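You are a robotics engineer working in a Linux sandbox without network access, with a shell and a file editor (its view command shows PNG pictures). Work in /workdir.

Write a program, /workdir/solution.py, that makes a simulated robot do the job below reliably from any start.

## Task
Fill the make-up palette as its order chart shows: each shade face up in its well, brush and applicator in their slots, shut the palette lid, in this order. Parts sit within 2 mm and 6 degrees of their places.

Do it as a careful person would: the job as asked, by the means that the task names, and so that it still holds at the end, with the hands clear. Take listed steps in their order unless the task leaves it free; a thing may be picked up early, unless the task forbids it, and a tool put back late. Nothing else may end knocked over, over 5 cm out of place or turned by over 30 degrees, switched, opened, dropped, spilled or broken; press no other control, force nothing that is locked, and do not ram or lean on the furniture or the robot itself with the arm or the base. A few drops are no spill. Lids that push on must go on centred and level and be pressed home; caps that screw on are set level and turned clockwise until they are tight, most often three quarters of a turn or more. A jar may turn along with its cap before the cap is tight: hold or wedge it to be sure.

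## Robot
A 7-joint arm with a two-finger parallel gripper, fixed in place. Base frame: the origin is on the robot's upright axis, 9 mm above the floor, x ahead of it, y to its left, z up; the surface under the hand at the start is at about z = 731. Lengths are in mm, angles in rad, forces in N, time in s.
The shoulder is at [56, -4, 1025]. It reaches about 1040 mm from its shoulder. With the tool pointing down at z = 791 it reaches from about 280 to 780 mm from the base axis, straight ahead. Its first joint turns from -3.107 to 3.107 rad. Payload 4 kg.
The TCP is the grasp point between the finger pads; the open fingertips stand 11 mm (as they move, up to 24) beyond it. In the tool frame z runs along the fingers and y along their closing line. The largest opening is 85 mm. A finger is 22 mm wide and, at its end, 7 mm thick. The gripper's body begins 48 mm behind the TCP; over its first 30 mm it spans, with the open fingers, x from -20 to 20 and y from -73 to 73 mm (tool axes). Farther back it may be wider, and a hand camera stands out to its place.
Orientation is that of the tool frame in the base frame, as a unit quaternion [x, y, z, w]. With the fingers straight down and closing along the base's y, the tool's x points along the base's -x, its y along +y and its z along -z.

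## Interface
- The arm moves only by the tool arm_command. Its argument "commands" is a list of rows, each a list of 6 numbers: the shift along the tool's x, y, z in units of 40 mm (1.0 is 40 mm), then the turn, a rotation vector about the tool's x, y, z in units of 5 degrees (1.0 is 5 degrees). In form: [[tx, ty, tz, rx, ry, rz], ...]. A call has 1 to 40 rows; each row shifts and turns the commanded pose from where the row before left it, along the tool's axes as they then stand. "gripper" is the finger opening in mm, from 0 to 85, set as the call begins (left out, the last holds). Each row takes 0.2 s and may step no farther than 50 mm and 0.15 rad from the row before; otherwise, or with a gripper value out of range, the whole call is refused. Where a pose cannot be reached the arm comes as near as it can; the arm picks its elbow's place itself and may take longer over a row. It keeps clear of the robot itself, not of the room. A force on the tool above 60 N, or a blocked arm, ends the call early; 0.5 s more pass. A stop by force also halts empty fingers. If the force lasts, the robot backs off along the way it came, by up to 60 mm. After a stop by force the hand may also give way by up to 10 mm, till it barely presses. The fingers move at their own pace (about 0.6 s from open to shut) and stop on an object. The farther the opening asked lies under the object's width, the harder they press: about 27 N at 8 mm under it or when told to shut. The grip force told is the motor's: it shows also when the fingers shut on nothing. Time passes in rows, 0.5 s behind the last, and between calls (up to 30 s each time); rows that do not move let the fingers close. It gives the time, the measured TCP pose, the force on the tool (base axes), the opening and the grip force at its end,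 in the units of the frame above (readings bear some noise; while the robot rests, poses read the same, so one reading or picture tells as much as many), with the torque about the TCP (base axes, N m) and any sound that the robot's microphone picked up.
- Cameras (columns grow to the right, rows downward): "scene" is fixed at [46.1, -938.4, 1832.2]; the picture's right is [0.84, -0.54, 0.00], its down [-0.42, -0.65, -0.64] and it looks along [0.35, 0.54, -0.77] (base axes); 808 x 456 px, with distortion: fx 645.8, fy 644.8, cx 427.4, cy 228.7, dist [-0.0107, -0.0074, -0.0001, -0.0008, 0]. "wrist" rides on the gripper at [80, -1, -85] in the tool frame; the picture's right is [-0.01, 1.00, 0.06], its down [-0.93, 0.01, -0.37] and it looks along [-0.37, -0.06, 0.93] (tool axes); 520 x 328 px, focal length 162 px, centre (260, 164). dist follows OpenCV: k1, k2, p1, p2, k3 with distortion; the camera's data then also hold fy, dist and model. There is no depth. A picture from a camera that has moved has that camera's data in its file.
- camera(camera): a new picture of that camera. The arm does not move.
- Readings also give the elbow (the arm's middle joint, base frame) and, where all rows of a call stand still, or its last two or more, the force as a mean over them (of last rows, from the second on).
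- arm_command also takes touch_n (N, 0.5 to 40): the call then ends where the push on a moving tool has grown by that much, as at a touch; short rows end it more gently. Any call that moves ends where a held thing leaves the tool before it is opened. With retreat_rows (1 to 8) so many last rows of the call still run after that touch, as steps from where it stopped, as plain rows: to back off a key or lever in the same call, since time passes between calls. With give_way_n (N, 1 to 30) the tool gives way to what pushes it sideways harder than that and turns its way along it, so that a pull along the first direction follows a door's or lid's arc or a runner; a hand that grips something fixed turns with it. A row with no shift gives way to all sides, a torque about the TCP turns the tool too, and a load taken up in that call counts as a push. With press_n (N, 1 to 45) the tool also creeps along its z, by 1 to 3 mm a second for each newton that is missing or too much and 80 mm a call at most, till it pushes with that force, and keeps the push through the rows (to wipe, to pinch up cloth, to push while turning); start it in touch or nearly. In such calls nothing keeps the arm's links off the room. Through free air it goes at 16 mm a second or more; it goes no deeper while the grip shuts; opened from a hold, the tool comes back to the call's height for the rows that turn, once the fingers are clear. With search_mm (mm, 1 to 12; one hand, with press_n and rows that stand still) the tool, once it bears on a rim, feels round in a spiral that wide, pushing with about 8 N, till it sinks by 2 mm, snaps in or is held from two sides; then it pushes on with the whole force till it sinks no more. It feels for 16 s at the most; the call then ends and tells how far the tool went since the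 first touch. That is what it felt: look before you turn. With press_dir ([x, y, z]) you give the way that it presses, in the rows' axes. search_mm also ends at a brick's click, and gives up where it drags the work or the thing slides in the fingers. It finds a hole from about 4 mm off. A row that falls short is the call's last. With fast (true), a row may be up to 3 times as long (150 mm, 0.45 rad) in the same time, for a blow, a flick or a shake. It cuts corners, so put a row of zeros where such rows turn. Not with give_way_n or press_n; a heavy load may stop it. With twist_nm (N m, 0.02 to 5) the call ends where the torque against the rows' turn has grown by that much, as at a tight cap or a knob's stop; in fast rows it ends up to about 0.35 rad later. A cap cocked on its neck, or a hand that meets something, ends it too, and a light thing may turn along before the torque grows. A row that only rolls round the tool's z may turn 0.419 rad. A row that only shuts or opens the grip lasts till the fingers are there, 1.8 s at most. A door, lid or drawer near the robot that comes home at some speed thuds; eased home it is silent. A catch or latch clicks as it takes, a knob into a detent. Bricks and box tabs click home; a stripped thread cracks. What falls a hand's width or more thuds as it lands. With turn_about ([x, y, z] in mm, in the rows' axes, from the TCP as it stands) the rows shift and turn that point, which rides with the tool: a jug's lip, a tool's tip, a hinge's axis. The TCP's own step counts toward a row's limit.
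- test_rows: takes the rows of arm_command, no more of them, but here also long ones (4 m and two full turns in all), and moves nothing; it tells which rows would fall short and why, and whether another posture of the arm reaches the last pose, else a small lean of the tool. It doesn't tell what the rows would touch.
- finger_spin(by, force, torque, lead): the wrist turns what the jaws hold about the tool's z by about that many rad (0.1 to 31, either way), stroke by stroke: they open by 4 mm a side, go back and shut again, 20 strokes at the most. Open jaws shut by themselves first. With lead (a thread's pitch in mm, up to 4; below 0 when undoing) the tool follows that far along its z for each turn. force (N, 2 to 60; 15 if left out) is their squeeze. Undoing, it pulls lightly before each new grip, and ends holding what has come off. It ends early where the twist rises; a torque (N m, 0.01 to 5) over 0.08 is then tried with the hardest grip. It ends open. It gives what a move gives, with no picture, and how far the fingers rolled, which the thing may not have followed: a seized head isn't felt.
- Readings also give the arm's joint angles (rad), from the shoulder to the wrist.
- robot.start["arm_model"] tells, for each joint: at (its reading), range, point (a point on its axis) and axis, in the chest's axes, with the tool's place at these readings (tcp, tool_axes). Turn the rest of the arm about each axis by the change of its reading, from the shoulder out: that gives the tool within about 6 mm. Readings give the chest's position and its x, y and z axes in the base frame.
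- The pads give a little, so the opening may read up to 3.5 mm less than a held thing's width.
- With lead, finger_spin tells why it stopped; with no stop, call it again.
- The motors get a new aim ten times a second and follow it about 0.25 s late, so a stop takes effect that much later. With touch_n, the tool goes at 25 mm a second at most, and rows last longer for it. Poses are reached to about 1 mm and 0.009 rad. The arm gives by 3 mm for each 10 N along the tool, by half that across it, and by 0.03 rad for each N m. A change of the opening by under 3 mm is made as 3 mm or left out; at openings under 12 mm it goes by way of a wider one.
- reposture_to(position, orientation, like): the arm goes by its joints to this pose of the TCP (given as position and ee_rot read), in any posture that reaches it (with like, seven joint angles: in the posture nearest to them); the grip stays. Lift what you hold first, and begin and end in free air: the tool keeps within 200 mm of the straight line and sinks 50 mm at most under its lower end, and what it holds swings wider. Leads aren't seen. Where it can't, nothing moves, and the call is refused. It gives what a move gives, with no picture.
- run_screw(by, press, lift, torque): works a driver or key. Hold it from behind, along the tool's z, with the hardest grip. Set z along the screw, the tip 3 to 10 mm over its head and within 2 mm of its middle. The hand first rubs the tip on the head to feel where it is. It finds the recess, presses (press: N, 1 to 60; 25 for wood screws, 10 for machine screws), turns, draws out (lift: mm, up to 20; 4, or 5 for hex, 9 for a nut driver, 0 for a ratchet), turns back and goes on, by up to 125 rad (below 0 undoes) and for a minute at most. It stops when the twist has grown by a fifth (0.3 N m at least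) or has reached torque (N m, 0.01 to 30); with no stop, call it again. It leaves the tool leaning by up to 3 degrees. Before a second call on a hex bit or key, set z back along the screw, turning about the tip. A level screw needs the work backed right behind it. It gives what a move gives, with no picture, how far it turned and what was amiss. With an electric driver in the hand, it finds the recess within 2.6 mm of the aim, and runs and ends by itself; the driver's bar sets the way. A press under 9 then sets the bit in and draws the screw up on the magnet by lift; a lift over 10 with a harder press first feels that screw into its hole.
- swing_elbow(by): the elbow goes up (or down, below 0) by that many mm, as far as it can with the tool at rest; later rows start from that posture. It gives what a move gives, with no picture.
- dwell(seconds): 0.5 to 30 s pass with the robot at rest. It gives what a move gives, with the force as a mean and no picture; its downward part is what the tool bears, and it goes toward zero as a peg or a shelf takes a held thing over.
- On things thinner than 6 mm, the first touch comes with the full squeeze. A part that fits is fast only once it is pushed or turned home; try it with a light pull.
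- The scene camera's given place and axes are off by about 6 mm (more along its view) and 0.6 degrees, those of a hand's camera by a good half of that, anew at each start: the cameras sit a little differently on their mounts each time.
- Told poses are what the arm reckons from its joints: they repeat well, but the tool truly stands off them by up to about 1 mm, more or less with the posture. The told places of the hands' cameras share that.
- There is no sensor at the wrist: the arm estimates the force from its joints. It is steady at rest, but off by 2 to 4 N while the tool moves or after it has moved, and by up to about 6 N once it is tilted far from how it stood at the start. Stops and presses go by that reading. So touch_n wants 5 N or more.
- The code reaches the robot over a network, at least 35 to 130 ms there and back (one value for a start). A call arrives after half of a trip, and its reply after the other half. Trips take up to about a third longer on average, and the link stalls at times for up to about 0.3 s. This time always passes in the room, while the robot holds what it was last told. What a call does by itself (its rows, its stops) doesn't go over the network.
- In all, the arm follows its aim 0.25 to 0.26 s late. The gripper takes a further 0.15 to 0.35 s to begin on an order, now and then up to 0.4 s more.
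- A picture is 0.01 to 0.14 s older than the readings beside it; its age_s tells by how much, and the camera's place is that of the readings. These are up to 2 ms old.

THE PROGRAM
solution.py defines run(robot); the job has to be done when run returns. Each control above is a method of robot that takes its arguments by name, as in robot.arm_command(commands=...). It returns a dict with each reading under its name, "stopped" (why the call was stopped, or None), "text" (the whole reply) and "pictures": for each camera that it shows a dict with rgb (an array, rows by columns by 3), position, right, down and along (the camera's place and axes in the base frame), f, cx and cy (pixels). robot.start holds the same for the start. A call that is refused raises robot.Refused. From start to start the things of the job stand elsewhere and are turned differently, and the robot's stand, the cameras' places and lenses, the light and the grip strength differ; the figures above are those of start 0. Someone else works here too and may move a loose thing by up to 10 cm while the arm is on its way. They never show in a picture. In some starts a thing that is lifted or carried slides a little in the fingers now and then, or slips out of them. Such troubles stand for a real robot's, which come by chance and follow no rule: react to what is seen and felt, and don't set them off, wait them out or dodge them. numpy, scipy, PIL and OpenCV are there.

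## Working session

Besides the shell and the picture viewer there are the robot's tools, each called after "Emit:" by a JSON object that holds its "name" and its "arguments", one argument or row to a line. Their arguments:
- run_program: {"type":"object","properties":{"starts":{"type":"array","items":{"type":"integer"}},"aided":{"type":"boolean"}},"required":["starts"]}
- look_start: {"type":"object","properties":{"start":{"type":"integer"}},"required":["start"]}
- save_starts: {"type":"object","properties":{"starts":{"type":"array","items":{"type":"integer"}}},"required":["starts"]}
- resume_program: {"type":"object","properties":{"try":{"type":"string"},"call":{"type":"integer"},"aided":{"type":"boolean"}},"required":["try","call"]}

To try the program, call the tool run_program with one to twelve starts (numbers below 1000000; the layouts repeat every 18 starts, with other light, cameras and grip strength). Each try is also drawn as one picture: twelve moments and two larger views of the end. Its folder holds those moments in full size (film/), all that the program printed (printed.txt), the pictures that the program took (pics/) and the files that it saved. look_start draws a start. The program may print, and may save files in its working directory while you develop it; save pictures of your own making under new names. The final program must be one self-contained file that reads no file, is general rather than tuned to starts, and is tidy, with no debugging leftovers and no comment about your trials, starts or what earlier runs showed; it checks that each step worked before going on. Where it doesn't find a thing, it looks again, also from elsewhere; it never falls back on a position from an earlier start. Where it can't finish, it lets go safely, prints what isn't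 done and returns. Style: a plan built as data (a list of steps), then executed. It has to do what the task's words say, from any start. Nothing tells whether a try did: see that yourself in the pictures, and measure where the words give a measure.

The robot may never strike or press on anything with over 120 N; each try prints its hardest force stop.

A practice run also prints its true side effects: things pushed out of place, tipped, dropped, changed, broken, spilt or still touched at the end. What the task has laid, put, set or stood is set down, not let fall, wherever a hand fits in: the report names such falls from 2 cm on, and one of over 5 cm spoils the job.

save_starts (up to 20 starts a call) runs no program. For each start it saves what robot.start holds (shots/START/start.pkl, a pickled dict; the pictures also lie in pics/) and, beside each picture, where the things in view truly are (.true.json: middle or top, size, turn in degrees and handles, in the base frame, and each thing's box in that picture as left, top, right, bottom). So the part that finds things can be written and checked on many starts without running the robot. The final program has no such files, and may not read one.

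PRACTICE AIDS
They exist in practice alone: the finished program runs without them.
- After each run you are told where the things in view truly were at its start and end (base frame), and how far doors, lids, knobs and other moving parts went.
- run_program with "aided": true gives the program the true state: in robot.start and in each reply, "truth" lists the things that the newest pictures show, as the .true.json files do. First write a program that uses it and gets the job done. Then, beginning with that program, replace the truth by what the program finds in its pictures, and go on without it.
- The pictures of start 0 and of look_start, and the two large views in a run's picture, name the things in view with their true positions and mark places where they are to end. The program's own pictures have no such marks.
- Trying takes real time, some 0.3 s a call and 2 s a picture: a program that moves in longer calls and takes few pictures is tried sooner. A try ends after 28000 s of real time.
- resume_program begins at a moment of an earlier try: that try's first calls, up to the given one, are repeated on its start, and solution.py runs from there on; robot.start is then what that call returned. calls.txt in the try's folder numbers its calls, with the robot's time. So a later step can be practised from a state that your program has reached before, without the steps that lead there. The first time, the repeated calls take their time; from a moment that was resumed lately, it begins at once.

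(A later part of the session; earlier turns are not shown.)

```bash
cd /workdir && sed -n 1,620p solution.py
```

```text
"""Fill a make-up palette as its order chart shows, then shut its lid.

The hand camera surveys the table, is calibrated on the palette and reads the chart. The order
becomes a list of steps, and each step checks its own outcome. Lengths are in mm, angles in rad.
A pose is [x, y, z, yaw, tilt, roll]; with all angles zero the fingers point down and the camera
is on the robot's side of the hand.
"""
import itertools
from contextlib import suppress
from dataclasses import dataclass, field, replace
from functools import cached_property, lru_cache

import cv2
import numpy as np
from scipy import ndimage
from scipy.optimize import least_squares
from scipy.spatial import Delaunay, cKDTree
from scipy.spatial.transform import Rotation

DEG = np.pi / 180
UP = np.array([0.0, 0.0, 1.0])
FINGERS_DOWN = np.diag([-1.0, 1.0, -1.0])
SEEN_BOXES = 10                         # so many boxes of the hand can show in its camera
ARM_GIVE = 0.3                          # along the tool, for each newton
TABLE_GUESS = 740.0                     # only for the first look; the height is then measured
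BARE = np.array([62.5, 0.0, 0.0])       # Lab colour of the table in a balanced picture

# The product's proportions at scale 1; its real scale is measured. In the palette's own axes the
# first runs from the front edge to the hinge, the second to the left.
CASE_HALF = (60.0, 95.0)
CASE_TOP = 15.0
HINGE = 61.5
JIG_RIM = 16.0
LID_LENGTH, LID_THICKNESS, LID_STOP = 122.0, 8.0, 125 * DEG
CLASP = (125.5, 5.0)                    # out from the hinge, and over the lid's inner side
WELL_DEPTH, WELL_PLAY = 4.6, 0.6
PART_SIZE = {"round": (28.0, 28.0, 8.0), "oblong": (46.0, 34.0, 8.0), "tool": (48.0, 10.0, 6.0)}
PAN_RIM, FACE_DROP = 1.0, 0.5
HANDLE_MIDDLE, HANDLE_END, TIP_MIDDLE = (-7.0, 0.0, 0.0), 10.0, (18.5, 0.0, 0.0)
CHART_HALF_WIDTH, CHART_TOP = 125.0, 100.0
WELLS = ([("oblong", a, -63.5) for a in (27.0, -27.0)]
         + [("round", a, b) for b in (47.0, -23.0, 12.0) for a in (35.0, 0.0, -35.0)]
         + [("tool", a, 77.3) for a in (27.0, -27.0)])


class Trouble(Exception):
    """A step did not work out."""


# ------------------------------------------------------------------------------------ geometry

def wrap(angle, period=2 * np.pi):
    return (angle + period / 2) % period - period / 2


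def heading(yaw):
    return np.array([np.cos(yaw), np.sin(yaw), 0.0])


def turned(points, yaw):
    """Points turned about the upright axis."""
    c, s = np.cos(yaw), np.sin(yaw)
    return np.asarray(points, float) @ np.array([[c, s, 0], [-s, c, 0], [0, 0, 1]])


def at_height(point, z):
    return np.array([point[0], point[1], z], float)


def pose(point, yaw=0.0, tilt=0.0, roll=0.0):
    return np.array([point[0], point[1], point[2], yaw, tilt, roll], float)


def shifted(p, shift):
    return np.r_[p[:3] + shift, p[3:]]


def tool_axes(p):
    """The tool's axes, as columns, for one pose or many."""
    angles = np.asarray(p)[..., 3:] * [1, -1, 1]
    return Rotation.from_euler("ZYX", angles).as_matrix() @ FINGERS_DOWN


def line_through(poses, step, turn):
    """Poses on the straight lines through the given ones, at most `step` and `turn` apart."""
    path = [np.array(poses[:1])]
    for a, b in zip(poses[:-1], poses[1:]):
        count = max(np.linalg.norm(b[:3] - a[:3]) / step, np.abs(b[3:] - a[3:]).sum() / turn)
        path.append(np.linspace(a, b, int(np.ceil(count)) + 1)[1:])
    return np.vstack(path)


def box_gap(points, low, high):
    """Distance of points from a box; below zero inside it."""
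    beyond = np.maximum(np.subtract(low, points), np.subtract(points, high))
    return np.linalg.norm(beyond.clip(0), axis=-1) + beyond.max(-1).clip(max=0)


def circle_outline(radius, count=32):
    """Points and outward normals of a level circle."""
    normals = np.array([heading(a) for a in np.arange(count) * 2 * np.pi / count])
    return radius * normals, normals


def box_outline(half_length, half_width, corner=2.0, spacing=2.5):
    """Points and outward normals of a level rectangle, without its corners."""
    points, normals = [], []
    for side in range(4):
        out, half = (half_length, half_width) if side % 2 == 0 else (half_width, half_length)
        normal, along = heading(side * np.pi / 2), heading((side + 1) * np.pi / 2)
        count = max(3, int(2 * (half - corner) / spacing) + 1)
        for t in np.linspace(corner - half, half - corner, count):
            points.append(out * normal + t * along)
            normals.append(normal)
    return np.array(points), np.array(normals)


def part_outline(kind, grow=0.0):
    length, width, _ = PART_SIZE[kind]
    if kind == "round":
        return circle_outline(width / 2 + grow)
    return box_outline(length / 2 + grow, width / 2 + grow)


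def disc(radius):
    size = 2 * int(round(radius)) + 1
    return cv2.getStructuringElement(cv2.MORPH_ELLIPSE, (size, size))


class Grid:
    """A level raster in the base frame: rows along x, columns along y."""

    def __init__(self, low, high, cell):
        self.low, self.cell = np.array(low[:2], float), cell
        xs, ys = (np.arange(low[i], high[i], cell) for i in (0, 1))
        self.xy = np.stack(np.meshgrid(xs, ys, indexing="ij"), -1)
        self.shape = self.xy.shape[:2]

    def points(self, z):
        return np.dstack([self.xy, np.full(self.shape, z)])

    def index(self, points):
        ij = np.rint((points[..., :2] - self.low) / self.cell).astype(int)
        return np.clip(ij[..., 0], 0, self.shape[0] - 1), np.clip(ij[..., 1], 0, self.shape[1] - 1)


# ---------------------------------------------------------------------------------------- hand

def fingertip(opening):
    """How far the fingertips stand beyond the TCP."""
    return float(np.interp(opening, [0, 12, 30, 45, 60, 72, 85],
                           [23.8, 23.9, 23.2, 21.3, 18.5, 15.4, 10.8]))


def behind_tips(tips, opening):
    """The pose that puts the fingertips at the given one."""
    return shifted(tips, -fingertip(opening) * tool_axes(tips)[:, 2])


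def hand_boxes(opening):
    """The hand as boxes (low corner, high corner) in the tool frame, from the fingers back."""
    tip, gap = fingertip(opening), opening / 2
    finger = [(11, 7, tip - 19, tip), (11, 13, tip - 38, tip - 19),
              (14, 22, tip - 46, tip - 36), (20, 31, tip - 68, tip - 43)]
    boxes = []
    for half, thick, back, front in finger:
        boxes.append(((-half, gap, back), (half, gap + thick, front)))
        boxes.append(((-half, -gap - thick, back), (half, -gap, front)))
    knuckle = max(64.0, gap + 31)
    return boxes + [((-20, -knuckle, -95), (20, knuckle, -50)),
                    ((-38, -38, -140), (38, 38, -80)),
                    ((-58, -20, -130), (-38, 20, -78)),
                    ((62, -20, -120), (105, 20, -73)),
                    ((38, -48, -170), (82, 48, -120)),
                    ((-42, -42, -300), (42, 42, -140))]


@lru_cache(maxsize=None)
def hand_points(opening, laden):
    """Points on the hand's surface, and on that of the largest part if it is `laden`."""
    tip = fingertip(opening)
    load = [((-28, -opening / 2, tip - 5), (28, opening / 2, tip + 6))] if laden else []
    points = []
    for low, high in hand_boxes(opening) + load:
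        ticks = [np.linspace(a, b, int((b - a) / 14) + 2) for a, b in zip(low, high)]
        box = np.array(list(itertools.product(*ticks)))
        points.append(box[np.any((box == low) | (box == high), axis=1)])
    return np.vstack(points)


# -------------------------------------------------------------------------------------- vision

@dataclass
class Lens:
    """What is learnt about the hand camera: the error of its mount (a shift and a turn in its
    own axes) and the tint that it gives the bare table."""
    mount: np.ndarray = field(default_factory=lambda: np.zeros(6))
    tint: np.ndarray = field(default_factory=lambda: np.zeros(3))


class View:
    """A picture of the hand camera, with the pose and the opening at which it was taken."""

    def __init__(self, picture, tool, opening, lens):
        self.rgb = np.asarray(picture["rgb"], np.float32)
        self.told_place = np.array(picture["position"], float)
        self.told_axes = np.array([picture[k] for k in ("right", "down", "along")], float).T
        self.focal = picture["f"]
        self.centre = np.array([picture["cx"], picture["cy"]]) - 0.5
        self.tool, self.opening, self.lens = tool, opening, lens
        self.masks = {}

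    def camera(self, mount=None):
        mount = self.lens.mount if mount is None else mount
        return (self.told_place + self.told_axes @ mount[:3],
                self.told_axes @ cv2.Rodrigues(mount[3:])[0])

    @property
    def place(self):
        return self.camera()[0]

    def project(self, points, mount=None):
        place, axes = self.camera(mount)
        local = (points - place) @ axes
        return self.centre + self.focal * local[..., :2] / np.maximum(local[..., 2:], 1e-2)

    def on_level(self, pixels, z):
        """The points at height `z` that these pixels show."""
        place, axes = self.camera()
        rays = (pixels - self.centre) / self.focal @ axes[:, :2].T + axes[:, 2]
        return place + rays * (z - place[2]) / np.minimum(rays[..., 2:], -1e-3)

    def open_pixels(self, margin):
        """1 where the hand, grown by `margin`, does not cover the picture."""
        if margin not in self.masks:
            mask = np.zeros(self.rgb.shape[:2], np.float32)
            mask[1:-1, 1:-1] = 1
            axes = tool_axes(self.tool)
            for low, high in hand_boxes(self.opening)[:SEEN_BOXES]:
                limits = zip(np.subtract(low, margin), np.add(high, margin))
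                corners = np.array(list(itertools.product(*limits))) @ axes.T + self.tool[:3]
                pixels = np.clip(self.project(corners), -4000, 4000)
                cv2.fillConvexPoly(mask, cv2.convexHull(np.rint(pixels).astype(np.int32)), 0)
            self.masks[margin] = mask
        return self.masks[margin]

    def sees(self, points, margin=4.0):
        return sample(self.open_pixels(margin), self.project(points)) > 0.99

    def colours(self, points):
        return sample(self.lab, self.project(points))

    @cached_property
    def coarse(self):
        """Logarithms of the colours at a quarter of the size, and where they may show the table."""
        logs = np.log(cv2.blur(self.rgb, (5, 5))[2::4, 2::4] + 2)
        rows, columns = np.indices(logs.shape[:2]) * 4 + 2
        spots = self.on_level(np.dstack([columns, rows]), TABLE_GUESS)
        span = np.linalg.norm(spots[..., :2], axis=-1)
        return logs, (span > 280) & (span < 1000) & (self.open_pixels(4.0)[2::4, 2::4] > 0)

    @cached_property
    def lab(self):
        """Lab colours as they would be in even light on a neutral grey table."""
        logs, usable = self.coarse
        plain = usable & (np.linalg.norm(tints(logs) - self.lens.tint, axis=-1) < 0.06)
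        level = np.percentile(logs[plain if plain.sum() > 50 else usable].mean(1), 60)
        table = np.float32(self.lens.tint + np.full(logs.shape, level))
        for sigma in (20, 10, 5):
            excess = logs - table
            plain = np.float32(usable & (np.linalg.norm(tints(excess), axis=-1) < 0.04)
                               & (np.abs(excess.mean(-1)) < 0.25))
            table += (cv2.GaussianBlur(excess * plain[..., None], (0, 0), sigma)
                      / (cv2.GaussianBlur(plain, (0, 0), sigma)[..., None] + 0.05))
        table = np.exp(cv2.resize(table, self.rgb.shape[1::-1]))
        return cv2.cvtColor(np.clip(0.6 * self.rgb / table, 0, 1), cv2.COLOR_RGB2Lab)


def tints(logs):
    return logs - logs.mean(-1, keepdims=True)


def table_tint(views):
    """The commonest tint among the brighter pixels."""
    logs = np.vstack([view.coarse[0][view.coarse[1]] for view in views])
    spread = tints(logs[logs.sum(1) > np.percentile(logs.sum(1), 30)])
    tint = np.median(spread, axis=0)
    for _ in range(4):
        distance = np.linalg.norm(spread - tint, axis=1)
        tint = spread[distance <= np.percentile(distance, 60)].mean(0)
    return tint


def sample(image, pixels):
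    """The image's values at any array of pixels; zero outside the image."""
    flat = np.clip(np.float32(pixels).reshape(-1, 2), -9, 9999)
    rows = np.resize(flat, (len(flat) // 256 + 1, 256, 2))
    values = cv2.remap(image, rows, None, cv2.INTER_LINEAR).reshape(-1, *image.shape[2:])
    return values[:len(flat)].reshape(pixels.shape[:-1] + image.shape[2:])


def find_edges(view, image, points, normals, span, least, margin=1.5):
    """Look along each outline normal, `span` pixels each way, for the steepest rise of `image`.
    Gives the indices of the points that have one, its pixels and the normals in the picture."""
    pixels = view.project(points)
    along = view.project(points + 0.3 * np.cross(UP, normals)) - pixels
    across = along[:, ::-1] * [1, -1]
    across /= np.maximum(np.linalg.norm(across, axis=1, keepdims=True), 1e-9)
    across *= np.sign(np.sum(across * (view.project(points + 0.3 * normals) - pixels), 1))[:, None]
    steps = np.arange(-span - 1.5, span + 1.51, 0.25)
    lines = pixels[:, None] + steps[:, None] * across[:, None]
    seen = sample(view.open_pixels(margin), lines).min(1) > 0.99
    slope = 4 * ndimage.gaussian_filter1d(sample(image, lines), 2.2, axis=1, order=1)[:, 5:-5]
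    best = slope.argmax(1)
    found = np.flatnonzero(seen & (best > 0) & (best < slope.shape[1] - 1) & (slope.max(1) > least))
    before, peak, after = (slope[found, best[found] + k] for k in (-1, 0, 1))
    offset = steps[5 + best[found]] + 0.125 * (before - after) / (before - 2 * peak + after - 1e-9)
    return found, pixels[found] + offset[:, None] * across[found], across[found]


def mosaic(views, points):
    """The colours that most views show at these points, and how many views show them."""
    seen = np.array([view.sees(points) for view in views])
    layers = np.sort(np.where(seen[..., None], [view.colours(points) for view in views], np.inf), 0)
    count = seen.sum(0)
    middle = [np.take_along_axis(layers, k[None, ..., None], 0)[0]
              for k in (np.maximum(count - 1, 0) // 2, count // 2)]
    return np.float32(np.where(count[..., None] > 0, sum(middle) / 2, BARE)), count


# ------------------------------------------------------------------------------------- palette

@dataclass
class Palette:
    centre: np.ndarray      # middle of the case's top face
    yaw: float              # direction from the front edge to the hinge
    scale: float

    @property
    def table(self):
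        return self.centre[2] - CASE_TOP * self.scale

    def point(self, local):
        return self.centre + self.scale * turned(local, self.yaw)

    def local(self, points):
        return turned(points - self.centre, -self.yaw) / self.scale

    def size(self, kind):
        return self.scale * np.array(PART_SIZE[kind])

    def seat(self, well):
        """The middle of the top face of the part that sits in this well."""
        kind, a, b = WELLS[well]
        return self.point([a, b, PART_SIZE[kind][2] - WELL_DEPTH])

    def part_top(self, kind, point):
        """How high the top of a part is that lies flat at this place."""
        if self.case_gap(point) > 0:
            return self.table + self.size(kind)[2]
        seats = np.array([self.seat(i) for i, well in enumerate(WELLS) if well[0] == kind])
        if np.linalg.norm((seats - point)[:, :2], axis=1).min() < 4:
            return seats[0, 2]
        return self.centre[2] + self.size(kind)[2]

    def case_gap(self, points):
        return self.scale * box_gap(self.local(points)[..., :2], np.negative(CASE_HALF), CASE_HALF)

    def jig_gap(self, points):
        half = np.add(CASE_HALF, JIG_RIM)
        return self.scale * box_gap(self.local(points)[..., :2], -half, half)

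    def hinge_gap(self, points):
        ends = (HINGE, -CASE_HALF[1]), (HINGE, CASE_HALF[1])
        return self.scale * box_gap(self.local(points)[..., :2], *ends)

    def on_lid(self, angle, out, side=0.0, over=0.0):
        """The point `out` from the hinge and `over` the inner side of the lid at `angle`."""
        c, s = np.cos(angle), np.sin(angle)
        return self.point(np.stack(np.broadcast_arrays(
            HINGE - out * c + over * s, side, out * s + over * c), -1))


def spot_palette(views):
    """Rough place of the palette: a pink plate in a dark frame. Gives it with a score up to 2."""
    grid = Grid((250, -650), (950, 650), 4.0)
    lab, _ = mosaic(views, grid.points(TABLE_GUESS + CASE_TOP))
    dark = np.clip((56 - lab[..., 0]) / 10, 0, 1) * (lab[..., 0] > 20) * (lab[..., 1] < 4)
    pink = np.clip(lab[..., 1] / 5, 0, 1) * (lab[..., 1] < 20) * (lab[..., 2] < 14)
    offsets = Grid((-160, -160), (161, 161), grid.cell).points(0.0)
    best = (-np.inf, None)
    for yaw, scale in itertools.product(np.arange(-90, 90, 3) * DEG, (0.92, 1.0, 1.08)):
        beyond = (np.abs(turned(offsets, -yaw)[..., :2]) / scale - CASE_HALF).max(-1)
        inside, frame, around = (((beyond > a) & (beyond <= b)).astype(np.float32)
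                                 for a, b in ((-99, 0), (2, 12), (20, 32)))
        inside, frame, around = (m / m.sum() for m in (inside, frame, around))
        score = (cv2.filter2D(pink.astype(np.float32), -1, inside - frame)
                 + cv2.filter2D(dark.astype(np.float32), -1, frame - around))
        spot = np.unravel_index(score.argmax(), score.shape)
        if score[spot] > best[0]:
            centre = at_height(grid.xy[spot], TABLE_GUESS + CASE_TOP)
            facing = yaw if heading(yaw) @ centre > 0 else wrap(yaw + np.pi)
            best = (score[spot], Palette(centre, facing, scale))
    return best[1], best[0]


def palette_edges(view, palette, empty, span, margin):
    """Edges of the case and of its empty wells: their points in the palette, pixels and normals."""
    light = np.log(view.lab[..., 0] + 10)
    points, normals = box_outline(*CASE_HALF, corner=8.0, spacing=3.0)
    far = np.sum((palette.local(view.place) - points) * normals, 1) < 0
    outlines = [(points[far], normals[far], -light - 0.02 * view.lab[..., 1], 0.04)]
    if len(empty):
        rims = [part_outline(WELLS[i][0], WELL_PLAY) for i in empty]
        outlines.append((np.vstack([p + [*WELLS[i][1:], 0] for i, (p, _) in zip(empty, rims)]),
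                         np.vstack([n for _, n in rims]), light, 0.02))
    edges = []
    for points, normals, image, least in outlines:
        found, pixels, across = find_edges(view, image, palette.point(points),
                                           turned(normals, palette.yaw), span, least, margin)
        edges.append((points[found], pixels, across))
    return [np.vstack(column) for column in zip(*edges)]


def fit_palette(views, palette, empty, spans, free):
    """Fit the first `free` of: x, y, yaw, scale, the camera's mount and the height, to the edges.
    Gives the palette, the share of the edges that agree with it, and their number."""
    mount = views[0].lens.mount
    state = np.r_[palette.centre[:2], palette.yaw, palette.scale, mount, palette.centre[2]]
    doubt = np.array([30, 30, 0.3, 0.1, 5, 5, 8, 0.01, 0.01, 0.01, 20])[:free]
    prior = np.r_[state[:4], np.zeros(6), state[10]][:free]

    def unpack(values):
        full = np.r_[values, state[free:]]
        return Palette(full[[0, 1, 10]], full[2], full[3]), full[4:10]

    def misses(values, edges):
        guess, guess_mount = unpack(values)
        return np.concatenate(
            [np.sum((view.project(guess.point(local), guess_mount) - pixels) * across, 1)
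             for view, (local, pixels, across) in zip(views, edges)]
            + [0.3 * (values - prior) / doubt])

    for span in spans:
        margin = 1.5 if span < 3 else 5
        edges = [palette_edges(view, palette, empty, span, margin) for view in views]
        fit = least_squares(misses, state[:free], x_scale=doubt, loss="cauchy",
                            f_scale=0.2 * span, args=(edges,))
        state[:free] = fit.x
        palette, mount[:] = unpack(fit.x)
    agree = np.abs(fit.fun[:-free]) < 0.7
    return palette, agree.sum() / max(len(agree), 1), agree.sum()


def find_lid(views, palette, low, high):
    """The lid's angle between `low` and `high`, from the gold clasp on its edge, or None."""
    angles = np.arange(low, high, 0.5 * DEG)
    middles = palette.on_lid(angles[:, None], CLASP[0], 0.0, CLASP[1])
    left = palette.scale * heading(palette.yaw + np.pi / 2)
    score = 0.0
    for view in views:
        across = np.cross(middles - view.place, left)
        across *= 9 / np.linalg.norm(across, axis=-1, keepdims=True)
        points = np.hstack([middles + np.outer([-13, -6, 0, 6, 13, -25, 25], left),
                            middles - across, middles + across])
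        gold = view.colours(points)[..., 2]
        excess = np.sort(gold[:, :5], 1)[:, 1] - np.sort(gold[:, 5:], 1)[:, 2]
        score += np.clip(excess, 0, 15) * view.sees(points, 1.5).all(1)
    score = ndimage.gaussian_filter1d(score, 2.0)
    return min(angles[score.argmax()], LID_STOP) if score.max() > 12 else None


# --------------------------------------------------------------------------------------- parts

TOOL_RINGS = (-3.5, 0.0, 1.3, 2.6)      # where colours are read, out from a tool's outline


@dataclass(eq=False)
class Part:
    kind: str
    centre: np.ndarray      # middle of the top face
    yaw: float              # direction of the long side; for a tool, of its tip
    well: int = -1          # where the chart wants it; -1 for a spare
    doubt: float = 0.0      # how badly its shape and colour match
    pitch: float = 0.0
    bank: float = 0.0

    def point(self, local, scale):
        axes = Rotation.from_euler("ZYX", [self.yaw, self.pitch, self.bank]).as_matrix()
        return self.centre + scale * np.asarray(local, float) @ axes.T

    def gap(self, points, scale):
        """Level distance of points from the part's outline."""
        local = turned(points - self.centre, -self.yaw)[..., :2]
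        half = scale * np.array(PART_SIZE[self.kind][:2]) / 2
        if self.kind == "round":
            return np.linalg.norm(local, axis=-1) - half[0]
        return box_gap(local, -half, half)


def is_bare(lab, shadow=15):
    """Whether a colour is the table's, darker by `shadow` at the most."""
    return (np.hypot(lab[..., 1], lab[..., 2]) < 6.5) & (lab[..., 0] > BARE[0] - shadow)


def top_view(views, grid, palette):
    """The grid's points at the height of the loose parts' tops, and the colours there."""
    points = grid.points(palette.table + 7.5 * palette.scale)
    return points, mosaic(views, points)[0]


def shade(lab):
    """Colours in a space where distance tells shades apart and depends little on the light."""
    rgb = cv2.cvtColor(np.float32(lab).reshape(1, -1, 3), cv2.COLOR_Lab2RGB).reshape(np.shape(lab))
    hue = tints(rgb)
    strength = np.hypot(np.linalg.norm(hue, axis=-1, keepdims=True), 0.13)
    return np.concatenate([0.3 * lab[..., :1], 25 * hue / strength], -1)


def unlikeness(lab, wanted, kind):
    """How far colours are from the wanted shades. For tools, a shadow is allowed for."""
    off = shade(lab) - wanted
    if kind == "tool":
        off[..., 0] -= np.clip(off[..., 0], -0.2 * wanted[..., 0], 0)
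    return np.linalg.norm(off, axis=-1)


def colour_spots(kind):
    """Points at which to read the colours of a part's body and of its tip."""
    ring, _ = circle_outline(1.0, 6)
    if kind == "tool":
        return np.array([ring * [10, 1.5, 0] + HANDLE_MIDDLE, ring * 1.5 + TIP_MIDDLE])
    return np.array([ring * 4, ring * 7])


def colour_step(a, b):
    return cv2.transform(cv2.absdiff(a, b), np.array([[0.7, 1, 1]]))


def crispness(steps, unevenness):
    """Up to 1 where the colour steps all round an outline stand out against those within it."""
    clear = steps / (steps + 3 + np.mean(unevenness, axis=0))
    return clear.mean(0) - clear.std(0)


def peaks(scores, yaws, least, apart):
    """Score, cell and direction of each peak in a stack of maps, one map for each direction."""
    best, turn = np.max(scores, axis=0), np.argmax(scores, axis=0)
    cells = np.argwhere((best > least) & (best >= cv2.dilate(best, disc(apart))))
    return [(best[i, j], (i, j), yaws[turn[i, j]]) for i, j in cells]


def find_pans(lab, cell, kind, least):
    """Patches of a pan's shape that are even inside and differ from all that surrounds them."""
    length, width, _ = PART_SIZE[kind]
    points, normals = (circle_outline(width / 2, 12) if kind == "round"
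                       else box_outline(length / 2, width / 2, corner=4.5, spacing=9.0))
    pad = int(40 / cell)
    padded = cv2.copyMakeBorder(lab, *[pad] * 4, cv2.BORDER_REPLICATE)

    def colours(out, yaw):
        corners = pad + np.rint(turned(points + out * normals, yaw) / cell).astype(int)
        return [padded[i:i + lab.shape[0], j:j + lab.shape[1]] for i, j, _ in corners]

    yaws, scores = np.arange(0, 1 if kind == "round" else 180, 10) * DEG, []
    for yaw in yaws:
        inner, outer = colours(-4.5, yaw), colours(1.5 + width / 9, yaw)
        scores.append(crispness(np.array([colour_step(a, b) for a, b in zip(inner, outer)]),
                                [colour_step(a, lab) for a in inner]))
    return peaks(scores, yaws, least, 14 / cell)


def find_tools(lab, cell, shades, least):
    """Outlined bars with the given shades of handle and tip. A handle may be as light as the
    table, so a thin line of shadow also counts as an outline."""
    handle, tip = (np.clip((limit - unlikeness(lab, wanted, "tool")) / 4, 0, 1)
                   for wanted, limit in zip(shades, (9.5, 12)))
    length, width, _ = PART_SIZE["tool"]
    points, normals = box_outline(length / 2, width / 2, corner=3.5, spacing=6.5)
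    off_the_seam = np.abs(points[:, 0] - HANDLE_END) > 4
    points, normals = points[off_the_seam], normals[off_the_seam]
    cores = np.where(points[:, :1] > HANDLE_END, TIP_MIDDLE, HANDLE_MIDDLE)

    def read(image, cells, local, yaw):
        return sample(image, (cells + turned(local, yaw)[:, None, :2] / cell)[..., ::-1])

    yaws = np.arange(0, 360, 7.5) * DEG
    scores = np.zeros((len(yaws), *tip.shape), np.float32)
    for score, yaw in zip(scores, yaws):
        cells = np.argwhere(tip > least) - np.rint(turned(TIP_MIDDLE, yaw)[:2] / cell).astype(int)
        like = (read(handle, cells, [(-17, 0, 0), (3, 0, 0)], yaw).prod(0)
                * read(tip, cells, [TIP_MIDDLE], yaw)[0])
        cells, like = cells[like > least], like[like > least]
        if len(cells):
            inner, *outer = (read(lab, cells, points + out * normals, yaw) for out in TOOL_RINGS)
            score[tuple(cells.T)] = like * crispness(
                np.max([colour_step(inner, ring) for ring in outer], axis=0),
                colour_step(inner, read(lab, cells, cores, yaw)))
    return peaks(scores, yaws, least, 14 / cell)


def find_parts(views, grid, palette, chart, order):
    """The loose and the seated parts within the grid."""
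    points, lab = top_view(views, grid, palette)
    scale, cell = palette.scale, grid.cell / palette.scale
    bare = np.float32(is_bare(lab) | (palette.jig_gap(points) < 0))
    in_the_open = cv2.blur(bare, (int(110 / grid.cell),) * 2) > 0.45
    pans = [(*pan, kind) for kind in ("round", "oblong")
            for pan in find_pans(lab, cell, kind, 0.55)]
    tools = [(*tool, kind) for shades, (kind, _, _) in zip(order, WELLS) if kind == "tool"
             for tool in find_tools(lab, cell, shades, 0.3)]
    parts = []
    for score, spot, yaw, kind in sorted(pans, reverse=True) + sorted(tools, reverse=True):
        part = Part(kind, points[spot], yaw)
        spots = part.point(colour_spots(kind), scale)
        under_tip = [other.kind for other in parts if other.gap(spots[1], scale).min() < 0]
        if (not in_the_open[spot] or chart.hides(part.centre) or "tool" in under_tip
                or any(other.gap(spots[0], scale).min() < 0 for other in parts)):
            continue
        colours = np.median(lab[grid.index(spots)], axis=1)
```

```bash
cd /workdir && sed -n 620,1180p solution.py
```

```text
        colours = np.median(lab[grid.index(spots)], axis=1)
        unlike = unlikeness(colours, order, kind).max(1)
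        unlike[[well[0] != kind for well in WELLS]] = np.inf
        around = bare[grid.index(part.point(part_outline(kind, 9.0)[0], scale))].mean()
        part.well = int(unlike.argmin()) if unlike.min() < 9 or kind == "tool" else -1
        part.doubt = ((9 if part.well < 0 else unlike.min()) + 20 * (1 - score)
                      + 6 * (1 - around + len(under_tip)))
        if part.doubt < (21 if kind == "tool" else 16):
            parts.append(part)
    eye = np.mean([view.place for view in views], axis=0)
    for part in parts:
        for _ in range(2):
            ray = part.centre - eye
            part.centre = eye + ray * (palette.part_top(part.kind, part.centre) - eye[2]) / ray[2]
    # The gold hinge beside the dark jig can pass for a brush.
    return [part for part in parts if part.kind != "tool" or palette.hinge_gap(part.centre) > 12]


def fit_part(views, part, scale, doubt, spans=(5, 3, 2)):
    """Fit a pan's coloured face, or a tool's handle, to its edges. `doubt` says how far the part
    may be from the guess: along, across, up, and in yaw, pitch and bank.
    Gives the part and the share of its outline that agrees with it."""
    points, normals = part_outline(part.kind, -PAN_RIM)
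    if part.kind == "tool":
        points, normals = box_outline(HANDLE_END - HANDLE_MIDDLE[0], 5.0, spacing=1.2)
        points += HANDLE_MIDDLE
    doubt = np.r_[doubt, 0.5]
    images, outlines = [], []
    for view in views:
        body = np.median(view.colours(part.point(colour_spots(part.kind)[0], scale)), axis=0)
        images.append(np.linalg.norm((view.lab - body) * np.float32([0.7, 1, 1]), axis=-1))
        # A dark handle's walls look like its top, so on the camera's side its foot is the edge.
        facing = turned(normals, part.yaw) * (view.place - part.point(points, scale))
        foot = (facing.sum(1) > 0) & (part.kind == "tool") & (body[0] < 40)
        outlines.append(points - np.outer(foot, UP) * PART_SIZE[part.kind][2])

    def unpack(values):
        return replace(part, centre=part.centre + turned(values[:3], part.yaw),
                       yaw=part.yaw + values[3], pitch=values[4], bank=values[5])

    def misses(values, edges, usual):
        guess = unpack(values)
        pixels_off = np.concatenate(
            [np.sum((view.project(guess.point(outline[found] + values[6] * normals[found], scale))
                     - pixels) * across, 1)
             for view, outline, (found, pixels, across) in zip(views, outlines, edges)])
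        softened = np.sign(pixels_off) * usual * np.sqrt(np.log1p((pixels_off / usual) ** 2))
        return np.r_[softened, 0.3 * values / doubt]

    values = np.zeros(7)
    for span in spans:
        guess = unpack(values)
        outward = turned(normals, guess.yaw)
        edges = [find_edges(view, image, guess.point(outline, scale), outward, span, 1.0, 0.7)
                 for view, image, outline in zip(views, images, outlines)]
        fit = least_squares(misses, values, x_scale=doubt, args=(edges, 0.2 * span))
        values = fit.x
    return unpack(values), np.sum(np.abs(fit.fun[:-7]) < 0.48) / (len(points) * len(views))


def slide_in_jaws(view, part, scale):
    """How far a held part sits along the jaws from where it is thought to be."""
    length, _, height = PART_SIZE[part.kind]
    if part.kind == "tool":
        ends = ((0.5 - length / 2, 1 - height), (HANDLE_END, 0), (length / 2 - 0.5, -1))
        points = np.array([(x, y, z) for x, z in ends for y in np.linspace(-3, 3, 5)])
        normals = np.tile([1.0, 0, 0], (len(points), 1))
    else:
        (face, normals), (body, out) = part_outline(part.kind, -PAN_RIM), part_outline(part.kind)
        ends, near = np.abs(normals[:, 0]) > 0.6, out[:, 0] < -0.6
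        points = np.vstack([face[ends] - FACE_DROP * UP, body[near] - height * UP])
        normals = np.vstack([normals[ends], out[near]])
    slides = np.arange(-9, 9, 0.1)
    points = points + slides[:, None, None] * [1, 0, 0]
    inner, edge, outer = (view.colours(part.point(points + out * normals, scale))
                          for out in (-0.8, 0, 0.8))
    steps = np.sum((outer - edge) * (edge - inner), -1).clip(0) ** 0.25
    score = ndimage.gaussian_filter1d(steps.mean(1), 3) * (1 - 0.04 * np.abs(slides))
    return scale * slides[score.argmax()]


# --------------------------------------------------------------------------------------- chart

@dataclass
class Chart:
    """The order chart: a drawing of the palette, hinge side up, on a leaning board."""
    centre: np.ndarray
    yaw: float
    slope: float
    scale: float

    @property
    def axes(self):
        return Rotation.from_euler("ZY", [self.yaw, -self.slope]).as_matrix()

    def point(self, local):
        return self.centre + self.scale * np.asarray(local, float) @ self.axes.T

    def local(self, points):
        return (points - self.centre) @ self.axes / self.scale

    def hides(self, points):
        local = self.local(points)
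        return (local[..., 2] < 3) & (np.abs(local[..., 1]) < CHART_HALF_WIDTH + 10)


def chart_discs(view, guess):
    """The drawn round wells that a view shows: their places in the drawing and their pixels."""
    wells = np.array([(a, b, 0.0) for kind, a, b in WELLS if kind == "round"])
    grid = Grid((-130, -240), (130, 240), 1.5)
    lab, _ = mosaic([view], guess.point(grid.points(0.0)))
    discs = np.array([at_height(grid.xy[spot], 0.0)
                      for _, spot, _ in find_pans(lab, grid.cell, "round", 0.6)]).reshape(-1, 3)
    best = (6, None, None)
    for middle, zoom in itertools.product(discs, np.arange(0.75, 1.3, 0.05)):
        gaps = np.linalg.norm((middle + zoom * (wells - wells.mean(0)))[:, None] - discs, axis=-1)
        hit = gaps.min(1) < 10
        if hit.sum() > best[0]:
            best = (hit.sum(), wells[hit], view.project(guess.point(discs[gaps.argmin(1)[hit]])))
    return best[1:]


def find_chart(views, palette):
    """The chart behind the palette, or None unless two views show its round wells."""
    guess = Chart(palette.centre + turned([300, 0, 105], palette.yaw), palette.yaw, 60 * DEG, 1.65)
    sightings = [(view, *chart_discs(view, guess)) for view in views]
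    sightings = [sighting for sighting in sightings if sighting[1] is not None]
    if len(sightings) < 2:
        return None
    prior = np.r_[guess.centre, guess.yaw, guess.slope, guess.scale]
    doubt = np.array([100, 100, 100, 0.3, 0.2, 0.2])

    def misses(values):
        chart = Chart(values[:3], *values[3:])
        return np.concatenate([(view.project(chart.point(wells)) - pixels).ravel()
                               for view, wells, pixels in sightings] + [(values - prior) / doubt])

    fit = least_squares(misses, prior, x_scale=doubt, loss="soft_l1")
    return Chart(fit.x[:3], *fit.x[3:]) if np.median(np.abs(fit.fun)) < 2 else None


def read_order(views, chart):
    """The shades of body and tip that the chart shows in each well, or None if one is hidden."""
    order = []
    for kind, a, b in WELLS:
        lab, count = mosaic(views, chart.point(colour_spots(kind) + [a, b, 0]))
        if count.min() == 0:
            return None
        order.append(shade(np.median(lab, axis=1)))
    return np.array(order)


# ----------------------------------------------------------------------------------- obstacles

def flat_pixels(views, level):
    """For each view, the pixels that show something low: the other views agree on its colour."""
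    grid = Grid((100, -850), (1050, 850), 4.0)
    floor = grid.points(level)
    usual, count = mosaic(views, floor)
    agrees = [view.sees(floor)
              & (np.linalg.norm(shade(view.colours(floor)) - shade(usual), axis=-1) < 6)
              for view in views]
    flat = np.sum(agrees, axis=0) >= np.maximum(3, 0.75 * count)
    pixels = np.dstack(np.indices(views[0].rgb.shape[:2])[::-1])
    return [(flat & agree)[grid.index(view.on_level(pixels, level))]
            for view, agree in zip(views, agrees)]


class Room:
    """The tall things that the hand keeps clear of: the lid, the chart and whatever else stands
    on the table. The last is the space through which no view shows the table or a flat thing."""

    CELL, LOW, HIGH = 6.0, 54.0, 200.0

    def __init__(self, views, palette, chart, lid, parts):
        self.palette, self.chart, self.lid = palette, chart, lid
        self.grid = Grid((100, -850), (1050, 850), self.CELL)
        floor = self.grid.points(palette.table)

        def carve(cells, height, see_through):
            cells = cells.copy()
            for view, image in zip(views, see_through):
                cells[cells] = sample(image, view.project(floor[cells] + height * UP)) < 0.5
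            return cells

        bare = [is_bare(view.lab) for view in views]
        flat = np.logical_or(bare, flat_pixels(views, palette.table + 7))
        bare, flat = ([cv2.erode(np.float32(mask), disc(1)) * view.open_pixels(4.0)
                       for view, mask in zip(views, masks)] for masks in (bare, flat))
        covered = (np.any([view.sees(floor) for view in views], axis=0) & ~chart.hides(floor)
                   & (np.linalg.norm(self.grid.xy, axis=-1) > 320) & (palette.jig_gap(floor) > 10))
        for part in parts:
            covered &= part.gap(floor, palette.scale) > 10
        solid = []
        for height in np.arange(0, self.HIGH + 60, self.CELL):
            covered = carve(covered, height, bare) & (height <= self.HIGH)
            solid.append(carve(covered, height, flat) if height > 15 else covered)
        things, count = ndimage.label(np.dstack(solid))
        high = np.bincount(things[..., int(self.LOW / self.CELL):].ravel(), minlength=count + 1)
        free = (things == 0) | (high[things] < 8)
        self.distance = (ndimage.distance_transform_edt(free) - 1) * self.CELL

    def things_gap(self, points):
        height = points[..., 2] - self.palette.table
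        level = np.clip(height / self.CELL, 0, self.distance.shape[2] - 1)
        return self.distance[(*self.grid.index(points), level.astype(int))]

    def lid_gap(self, points):
        """A lid that leans back may sink on to its stop, so it takes up that whole sector."""
        local = self.palette.local(points) - [HINGE, 0, 0]
        last = LID_STOP if self.lid > 100 * DEG else self.lid + 3 * DEG
        angle = np.clip(np.arctan2(local[..., 0], local[..., 2]) + np.pi / 2, self.lid - DEG, last)
        c, s = np.cos(angle), np.sin(angle)
        in_lid = np.stack([local[..., 2] * s - local[..., 0] * c, local[..., 1],
                           local[..., 0] * s + local[..., 2] * c], -1)
        return self.palette.scale * box_gap(in_lid, (0, -CASE_HALF[1], 0),
                                            (CLASP[0] + 2, CASE_HALF[1], LID_THICKNESS))

    def chart_gap(self, points):
        local = self.chart.local(points)
        height = points[..., 2] - self.chart.point([CHART_TOP, 0, 0])[2]
        return np.maximum(height, self.chart.scale * np.maximum(
            local[..., 2], np.abs(local[..., 1]) - CHART_HALF_WIDTH)) - 3

    def clearance(self, poses, opening, laden=False):
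        """For each pose, the hand's least distance from anything tall."""
        poses = np.atleast_2d(poses)
        points = (hand_points(int(opening), laden) @ tool_axes(poses).transpose(0, 2, 1)
                  + poses[:, None, :3])
        return np.min([gap(points) for gap in (self.things_gap, self.lid_gap, self.chart_gap)],
                      axis=(0, 2))


# ----------------------------------------------------------------------------------------- arm

class Arm:
    """Moves the tool between poses. `aim` is the commanded pose, `at` the measured one."""

    def __init__(self, robot):
        self.robot, self.lens = robot, Lens()
        self.aim = np.zeros(6)
        self.read(robot.start)
        self.aim = self.at.copy()
        model = robot.start["arm_model"]
        joints = np.array(model["point"], float)
        self.shoulder = robot.start["chest position"] + at_height(joints[0], joints[1, 2])
        self.span = np.linalg.norm(joints[[3, 5]] - joints[[1, 3]], axis=1).sum()
        self.wrist = np.linalg.norm(model["tcp"] - joints[5])

    def read(self, reply):
        axes = Rotation.from_quat(reply["ee_rot"]).as_matrix() @ FINGERS_DOWN
        yaw, tilt, roll = Rotation.from_matrix(axes).as_euler("ZYX")
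        self.at = pose(reply["position"], self.aim[3] + wrap(yaw - self.aim[3]), -tilt, roll)
        self.width, self.joints = reply["width"], np.array(reply["joint angles"], float)
        self.reply = reply

    def bearing(self, point):
        return np.arctan2(point[..., 1] - self.shoulder[1], point[..., 0] - self.shoulder[0])

    @property
    def easy_way(self):
        """The sense of yaw in which the last joint has the most room."""
        return -np.sign(self.joints[2])

    def reaches(self, poses):
        offset = poses[..., :3] - self.wrist * tool_axes(poses)[..., 2] - self.shoulder
        stretch = np.linalg.norm(offset, axis=-1) / self.span
        yaw = self.easy_way * (poses[..., 3] - np.arctan2(offset[..., 1], offset[..., 0]))
        elbow = 2 * np.arccos(stretch.clip(max=1))
        return (stretch > 0.34) & (stretch < 0.985) & (np.abs(yaw - 0.6 * elbow) < 2.75)

    def move(self, *targets, step=45.0, turn=0.14, **options):
        """Go through the poses in straight lines. False if something ended the move early."""
        path = line_through([self.aim, *targets], step, turn)
        path = np.vstack([path, path[-1:]])
        axes = tool_axes(path)
        shifts = np.einsum("nji,nj->ni", axes[:-1], np.diff(path[:, :3], axis=0))
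        turns = Rotation.from_matrix(axes[:-1].transpose(0, 2, 1) @ axes[1:]).as_rotvec()
        rows = np.hstack([shifts / 40, turns / (5 * DEG)]).tolist()
        for first in range(0, len(rows), 40):
            stretch = path[first:first + 41]
            reply = self.robot.arm_command(commands=rows[first:first + 40], **options)
            self.aim = stretch[len(stretch) // 2]
            self.read(reply)
            self.aim = stretch[-1]
            if reply["stopped"] or "out of reach" in reply["text"]:
                line = line_through(stretch, 0.1, 0.002)
                gaps = np.linalg.norm((line - self.at) * [1, 1, 1, 50, 50, 50], axis=1)
                self.aim = line[gaps.argmin()] if gaps.min() < 3 else self.at.copy()
                return False
        return True

    def go(self, *targets, **options):
        if not self.move(*targets, **options):
            raise Trouble(self.reply["stopped"] or "a pose is out of reach")

    def feel_down(self, depth, step=2.0):
        """Sink by up to `depth`. True if the tool touched something."""
        arrived = self.move(shifted(self.aim, -depth * UP), step=step, touch_n=6)
        if not arrived and not self.reply["stopped"]:
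            raise Trouble("a pose is out of reach")
        return not arrived

    def press(self, force):
        """Push along the tool with this force, from a touch, and then ease off."""
        self.read(self.robot.arm_command(commands=[[0.0] * 6] * 10, press_n=force))
        self.aim = shifted(self.aim, (self.at[2] - self.aim[2] - ARM_GIVE * force) * UP)
        self.go(shifted(self.aim, (ARM_GIVE * force + 16) * UP), step=8.0)
        self.renew_aim()

    def grip(self, opening):
        """Set the opening and wait until the fingers are there or held up."""
        for _ in range(4):
            before = self.width
            self.read(self.robot.arm_command(commands=[[0.0] * 6], gripper=float(opening)))
            if min(abs(self.width - opening), abs(self.width - before)) < 0.5:
                break

    def reposture(self, target, like):
        try:
            reply = self.robot.reposture_to(
                position=target[:3].tolist(), like=[float(angle) for angle in like],
                orientation=Rotation.from_matrix(tool_axes(target)).as_quat().tolist())
        except self.robot.Refused:
            return False
        self.aim = target
        self.read(reply)
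        if reply["stopped"]:
            self.aim = self.at.copy()
        return not reply["stopped"]

    def renew_aim(self):
        """Rows are relative, so stops blur the commanded pose; this sets it exactly again."""
        self.reposture(self.aim, self.joints)

    def free_wrist(self):
        """Take a posture in which the last joint can turn far both ways."""
        side = np.sign(self.joints[6])
        for place in ([450, 0, 1050], [520, 0, 1080], [430, 130, 1050], [430, -130, 1050]):
            for k in (side, -side):
                like = [-0.8 * k, 0.7, -1.6 * k, 1.55, -2.45 * k, -1.6, -0.8 * k]
                if self.reposture(pose(place), like) and abs(self.joints[6]) < 1.4:
                    return
            self.move(pose(place))
        raise Trouble("the arm finds no posture that frees its wrist")

    def look(self):
        picture = self.robot.camera(camera="wrist")["pictures"]["wrist"]
        return View(picture, self.at, self.width, self.lens)


# ------------------------------------------------------------------------------ motion planning

HOVER = 32.0        # parts are carried this high: clear of flat things, and no long fall
LID_JAWS = 38.0     # the opening in which the lid's edge rides loosely
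LID_AJAR = 62 * DEG     # led to here, the lid stays up and leaves room behind the palette
LID_DOWN = 24 * DEG     # from here on, the lid can be pressed shut from above


@dataclass
class Grasp:
    pose: np.ndarray        # where the open fingertips meet what the part lies on
    width: float
    opening: float
    twist: float            # the hand's yaw against that of a square hold
    square: bool            # held so, the part can go straight into its well


def has_room(arm, room, low, opening, need):
    """Whether the hand can work at a low pose and has free air above it."""
    column = np.array([shifted(low, rise * UP) for rise in (0, 16, HOVER, 55, 80, 110)])
    return arm.reaches(column[:3]).all() and room.clearance(column, opening).min() >= need


def find_route(arm, room, goal, opening, laden):
    """Poses that lead to the goal in reach and clear of everything, or None. Where the straight
    line is blocked, trees of random steps grow from both ends; a load stays low if it can."""
    ends = np.array([arm.aim, goal])
    tight = room.clearance(ends, opening, laden)

    def distances(poses, other):
        return np.linalg.norm((poses - other) * [1, 1, 1, 80, 160, 160], axis=-1)

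    def advance(start, target):
        """The last clear pose on the line to the target, and whether it is the target."""
        poses = line_through([start, target], 10.0, 0.09)
        need = (tight + 0.1 * distances(poses[:, None], ends)).min(1).clip(max=14) - 1.5
        good = arm.reaches(poses) & (room.clearance(poses, opening, laden) >= need)
        good[0] = True
        return poses[good.argmin() - 1], good.all()

    def straighten(path):
        if len(path) == 1:
            return []
        last = next((k for k in range(len(path) - 1, 1, -1) if advance(path[0], path[k])[1]), 1)
        return [path[last]] + straighten(path[last:])

    if advance(*ends)[1]:
        return [goal]
    low = np.r_[ends[:, :2].min(0) - 200, ends[:, 2].min(), ends[:, 3].min() - 0.7, 0, 0]
    high = np.r_[ends[:, :2].max(0) + 200, ends[:, 2].max(), ends[:, 3].max() + 0.7, 0.4, 0]
    random, trees = np.random.default_rng(0), ([[ends[0]]], [[ends[1]]])
    for count in range(900):
        target = random.uniform(low, shifted(high, (0 if laden and count < 500 else 150) * UP))
        for tree, stride in ((trees[count % 2], 70), (trees[1 - count % 2], 2000)):
            gaps = distances(np.array([path[-1] for path in tree]), target)
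            path = tree[gaps.argmin()]
            share = stride / max(gaps.min(), stride)
            target, arrived = advance(path[-1], path[-1] + share * (target - path[-1]))
            if np.array_equal(target, path[-1]):
                break
            tree.append(path + [target])
        else:
            if arrived:
                return straighten(line_through(trees[0][-1] + trees[1][-1][-2::-1], 40.0, 0.4))
    return None


def holds(kind):
    """How the jaws can sit on a part: their yaw against it, and their shift along themselves."""
    if kind == "round":
        return itertools.product(np.arange(24) * 15 * DEG, (0, 7, -7))
    shifts = {"oblong": ((0, 8, -8, 18, -18), (0, 12, -12)),
              "tool": ((-3, 5, -11, 13, -19), (0, 8, -8))}[kind]
    return [(quarter * np.pi / 2, shift if quarter < 2 else -shift)
            for quarter in range(4) for shift in shifts[quarter % 2]]


def grasps(arm, room, part, clutter, missed, detour):
    """Ways to take a part, the best first. `clutter` are points of flat things around it,
    `missed` the grasps that have not worked, and `detour` is the cost of having to grip anew."""
    palette, bearing = room.palette, arm.bearing(part.centre)
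    length, width, _ = palette.size(part.kind)
    on_case = palette.case_gap(part.centre) < 0
    floor = at_height(part.centre, palette.centre[2] if on_case else palette.table)
    gaps = part.gap(clutter, palette.scale)
    clutter = clutter[(gaps > 5) & (gaps < 40)]
    lies_free = (palette.jig_gap(part.centre) > width / 2 - 3
                 and (part.kind != "tool" or np.sum((gaps > 4) & (gaps < 7)) < 4))
    options = []
    for (turn, shift), tilt, spare in itertools.product(
            holds(part.kind), np.array([0, 8, 16, 24, 32, -12, -24]) * DEG, (15, 8)):
        middle = bearing + 0.6 * arm.easy_way
        yaw = middle + wrap(part.yaw + turn - middle)
        twist = {"round": 0, "oblong": turn % np.pi, "tool": turn}[part.kind]
        across = length if abs(np.sin(twist)) > 0.5 else width
        offset = (shift + 9 * tilt) * heading(yaw) + 11 * abs(np.sin(tilt)) * UP
        tips, opening = pose(floor + offset, yaw, tilt), across + spare
        square = lies_free and tilt == 0 and twist == 0 and abs(shift) < length / 5
        grasp = Grasp(behind_tips(tips, opening), across, opening, wrap(twist), square)
        near = np.abs(turned(clutter - tips[:3], -yaw)[:, :2])
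        crowd = np.sum(box_gap(near, (0, 0), (11, opening / 2 + 7)) < 3)
        tried = sum(np.linalg.norm(other.pose[:3] - grasp.pose[:3]) < 12
                    and abs(wrap(other.pose[3] - yaw, np.pi)) < 0.4 for other in missed)
        cost = (abs(yaw - (bearing + palette.yaw) / 2) + 5 * abs(tilt) + detour * (not square)
                + abs(shift) / 10 + (spare < 15) + 3 * np.log1p(crowd) + 3 * tried)
        options.append((cost, grasp))
    queue = [(cost + extra, need, grasp) for cost, grasp in options
             for need, extra in ((12, 0), (5, 4))]
    for _, need, grasp in sorted(queue, key=lambda entry: entry[0]):
        if has_room(arm, room, grasp.pose, grasp.opening, need):
            yield grasp


def drags(arm, room, part, clutter):
    """Ways to slide a part under a fingertip: the pose on its top, and the pull."""
    scale, bearing = room.palette.scale, arm.bearing(part.centre)
    clutter = clutter[part.gap(clutter, scale) > 5]
    spot = part.centre - (0 if part.kind == "tool" else 6) * heading(bearing)
    leans = sorted(itertools.product((0, 30, -30, 75, -75), (0, 18, 28, 36), (0, 20, -20)),
                   key=lambda lean: np.abs(lean) @ (0.3, 1, 1))
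    for swerve in np.array([0, 30, -30, 60, -60, 90, -90, 135, -135, 180]) * DEG:
        pulls = np.outer(np.linspace(0, -70, 5), heading(bearing + swerve))
        if np.all(part.gap(clutter - pulls[:, None], scale) > 2):
            for yaw, tilt, roll in np.array(leans) * DEG:
                corner = 11 * (tilt > 0) * turned([np.cos(tilt), 0, np.sin(tilt)], bearing + yaw)
                start = behind_tips(pose(spot + corner, bearing + yaw, tilt, roll), 0)
                if all(has_room(arm, room, shifted(start, pull), 0, 6) for pull in pulls):
                    yield start, pulls[-1]


def lid_pose(arm, palette, angle, hook=0.0):
    """The pose in which the open jaws straddle the lid's edge, beside the clasp.
    Behind a lid that leans back, the far finger reaches deeper by `hook`."""
    way = arm.easy_way
    lean = np.interp(angle, [30 * DEG, 95 * DEG], [30 * DEG, 12 * DEG])
    slant = np.clip((np.pi / 2 - angle - lean) / (45 * DEG), -1, 1)
    out = LID_LENGTH + hook * min(slant, 0)
    edge = pose(palette.on_lid(angle, out, 45 * way, LID_THICKNESS / 2),
                palette.yaw + way * np.pi / 2, 0, -way * lean)
    return shifted(edge, tool_axes(edge) @ [0, -9 * way * slant, 14 - fingertip(LID_JAWS)])


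# ----------------------------------------------------------------------------------------- job

# Bearing (degrees), distance and tilt (degrees) of the poses from which the table is surveyed.
SURVEY = ((0, 420, 0), (45, 420, 0), (42, 660, 15), (14, 660, 15), (-14, 660, 15),
          (-42, 660, 15), (-45, 420, 0))
SECOND_SURVEY = ((-60, 540, 5), (-28, 540, 5), (0, 560, 5), (28, 540, 5), (60, 540, 5))
# Distance back, height and tilt (degrees) of the poses from which a part is looked at.
CLOSE_LOOKS = ((-35, 130, 0), (0, 150, 5), (0, 180, 12), (40, 180, 20), (80, 200, 28),
               (130, 190, 34))
SQUEEZE = 5.0               # the opening asked for lies so far under a part's width
FINGER_ROOM = (22.0, 9.5)   # what a finger needs beside a well to let go
# Shifts, along and across the jaws, by which a part that is held up feels for its well.
NUDGES = ((-1.3, 0, 0), (0, 1.2, 0), (1.3, 0, 0), (0, -1.2, 0), (-2.8, 0, 0), (2.8, 0, 0))


class Job:
    def __init__(self, robot):
        self.arm = Arm(robot)
        self.views, self.close_views = [], []
        self.palette = self.chart = self.order = self.room = None
        self.parts, self.filled = [], set()
        self.fixtures, self.spots, self.used_spots = None, None, []
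        self.held, self.grasp, self.missed = None, None, []
        self.leans = {}             # by well: the lean that lays a tool on its edge flat
        self.trim = np.zeros(3)     # where the wells are felt, against where they are seen
        self.lead = 0.0             # from the TCP along the jaws to the middle of the held part
        self.hang = 0.0             # from the TCP down to the underside of the held part

    @property
    def empty(self):
        return [i for i in range(len(WELLS)) if i not in self.filled]

    # ---- getting to know the table

    def free_wrist(self):
        self.arm.free_wrist()

    def survey(self, stations):
        for bearing, span, tilt in stations:
            point = at_height(span * heading(bearing * DEG), TABLE_GUESS + 280)
            self.travel(pose(point, bearing * DEG, tilt * DEG), 85)
            yield self.arm.look()

    def look_from(self, ahead, left, height, yaw=0, tilt=0):
        """A picture from a pose that is given against the palette, with its angles in degrees."""
        point = self.palette.centre + turned([ahead, left, height], self.palette.yaw)
        self.travel(pose(point, self.palette.yaw + yaw * DEG, tilt * DEG), 85)
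        return self.arm.look()

    def find_palette(self):
        """Find the empty palette, and calibrate the camera on its wells."""
        for stations in (SURVEY, SECOND_SURVEY):
            self.views += self.survey(stations)
            self.arm.lens.tint = table_tint(self.views)
            self.palette, score = spot_palette(self.views)
            if score < 0.6:
                continue
            close = [self.look_from(10, 0, 200)]
            self.palette, _, _ = fit_palette(close, self.palette, self.empty, (8, 6, 4, 2), 3)
            close += [self.look_from(*station) for station in
                      ((-35, 0, 130, -65), (-35, 0, 130, 65), (-25, 0, 130, 0, 25), (-10, 0, 75))]
            self.views, self.close_views = self.views + close, close
            self.palette, agree, count = fit_palette(close, self.palette, self.empty,
                                                     (8, 6, 4, 2.5, 1.5, 1.5), 11)
            if agree > 0.75 and count > 1500:
                return
            self.arm.lens.mount[:] = 0
            self.arm.go(shifted(self.arm.aim, 150 * UP))
```

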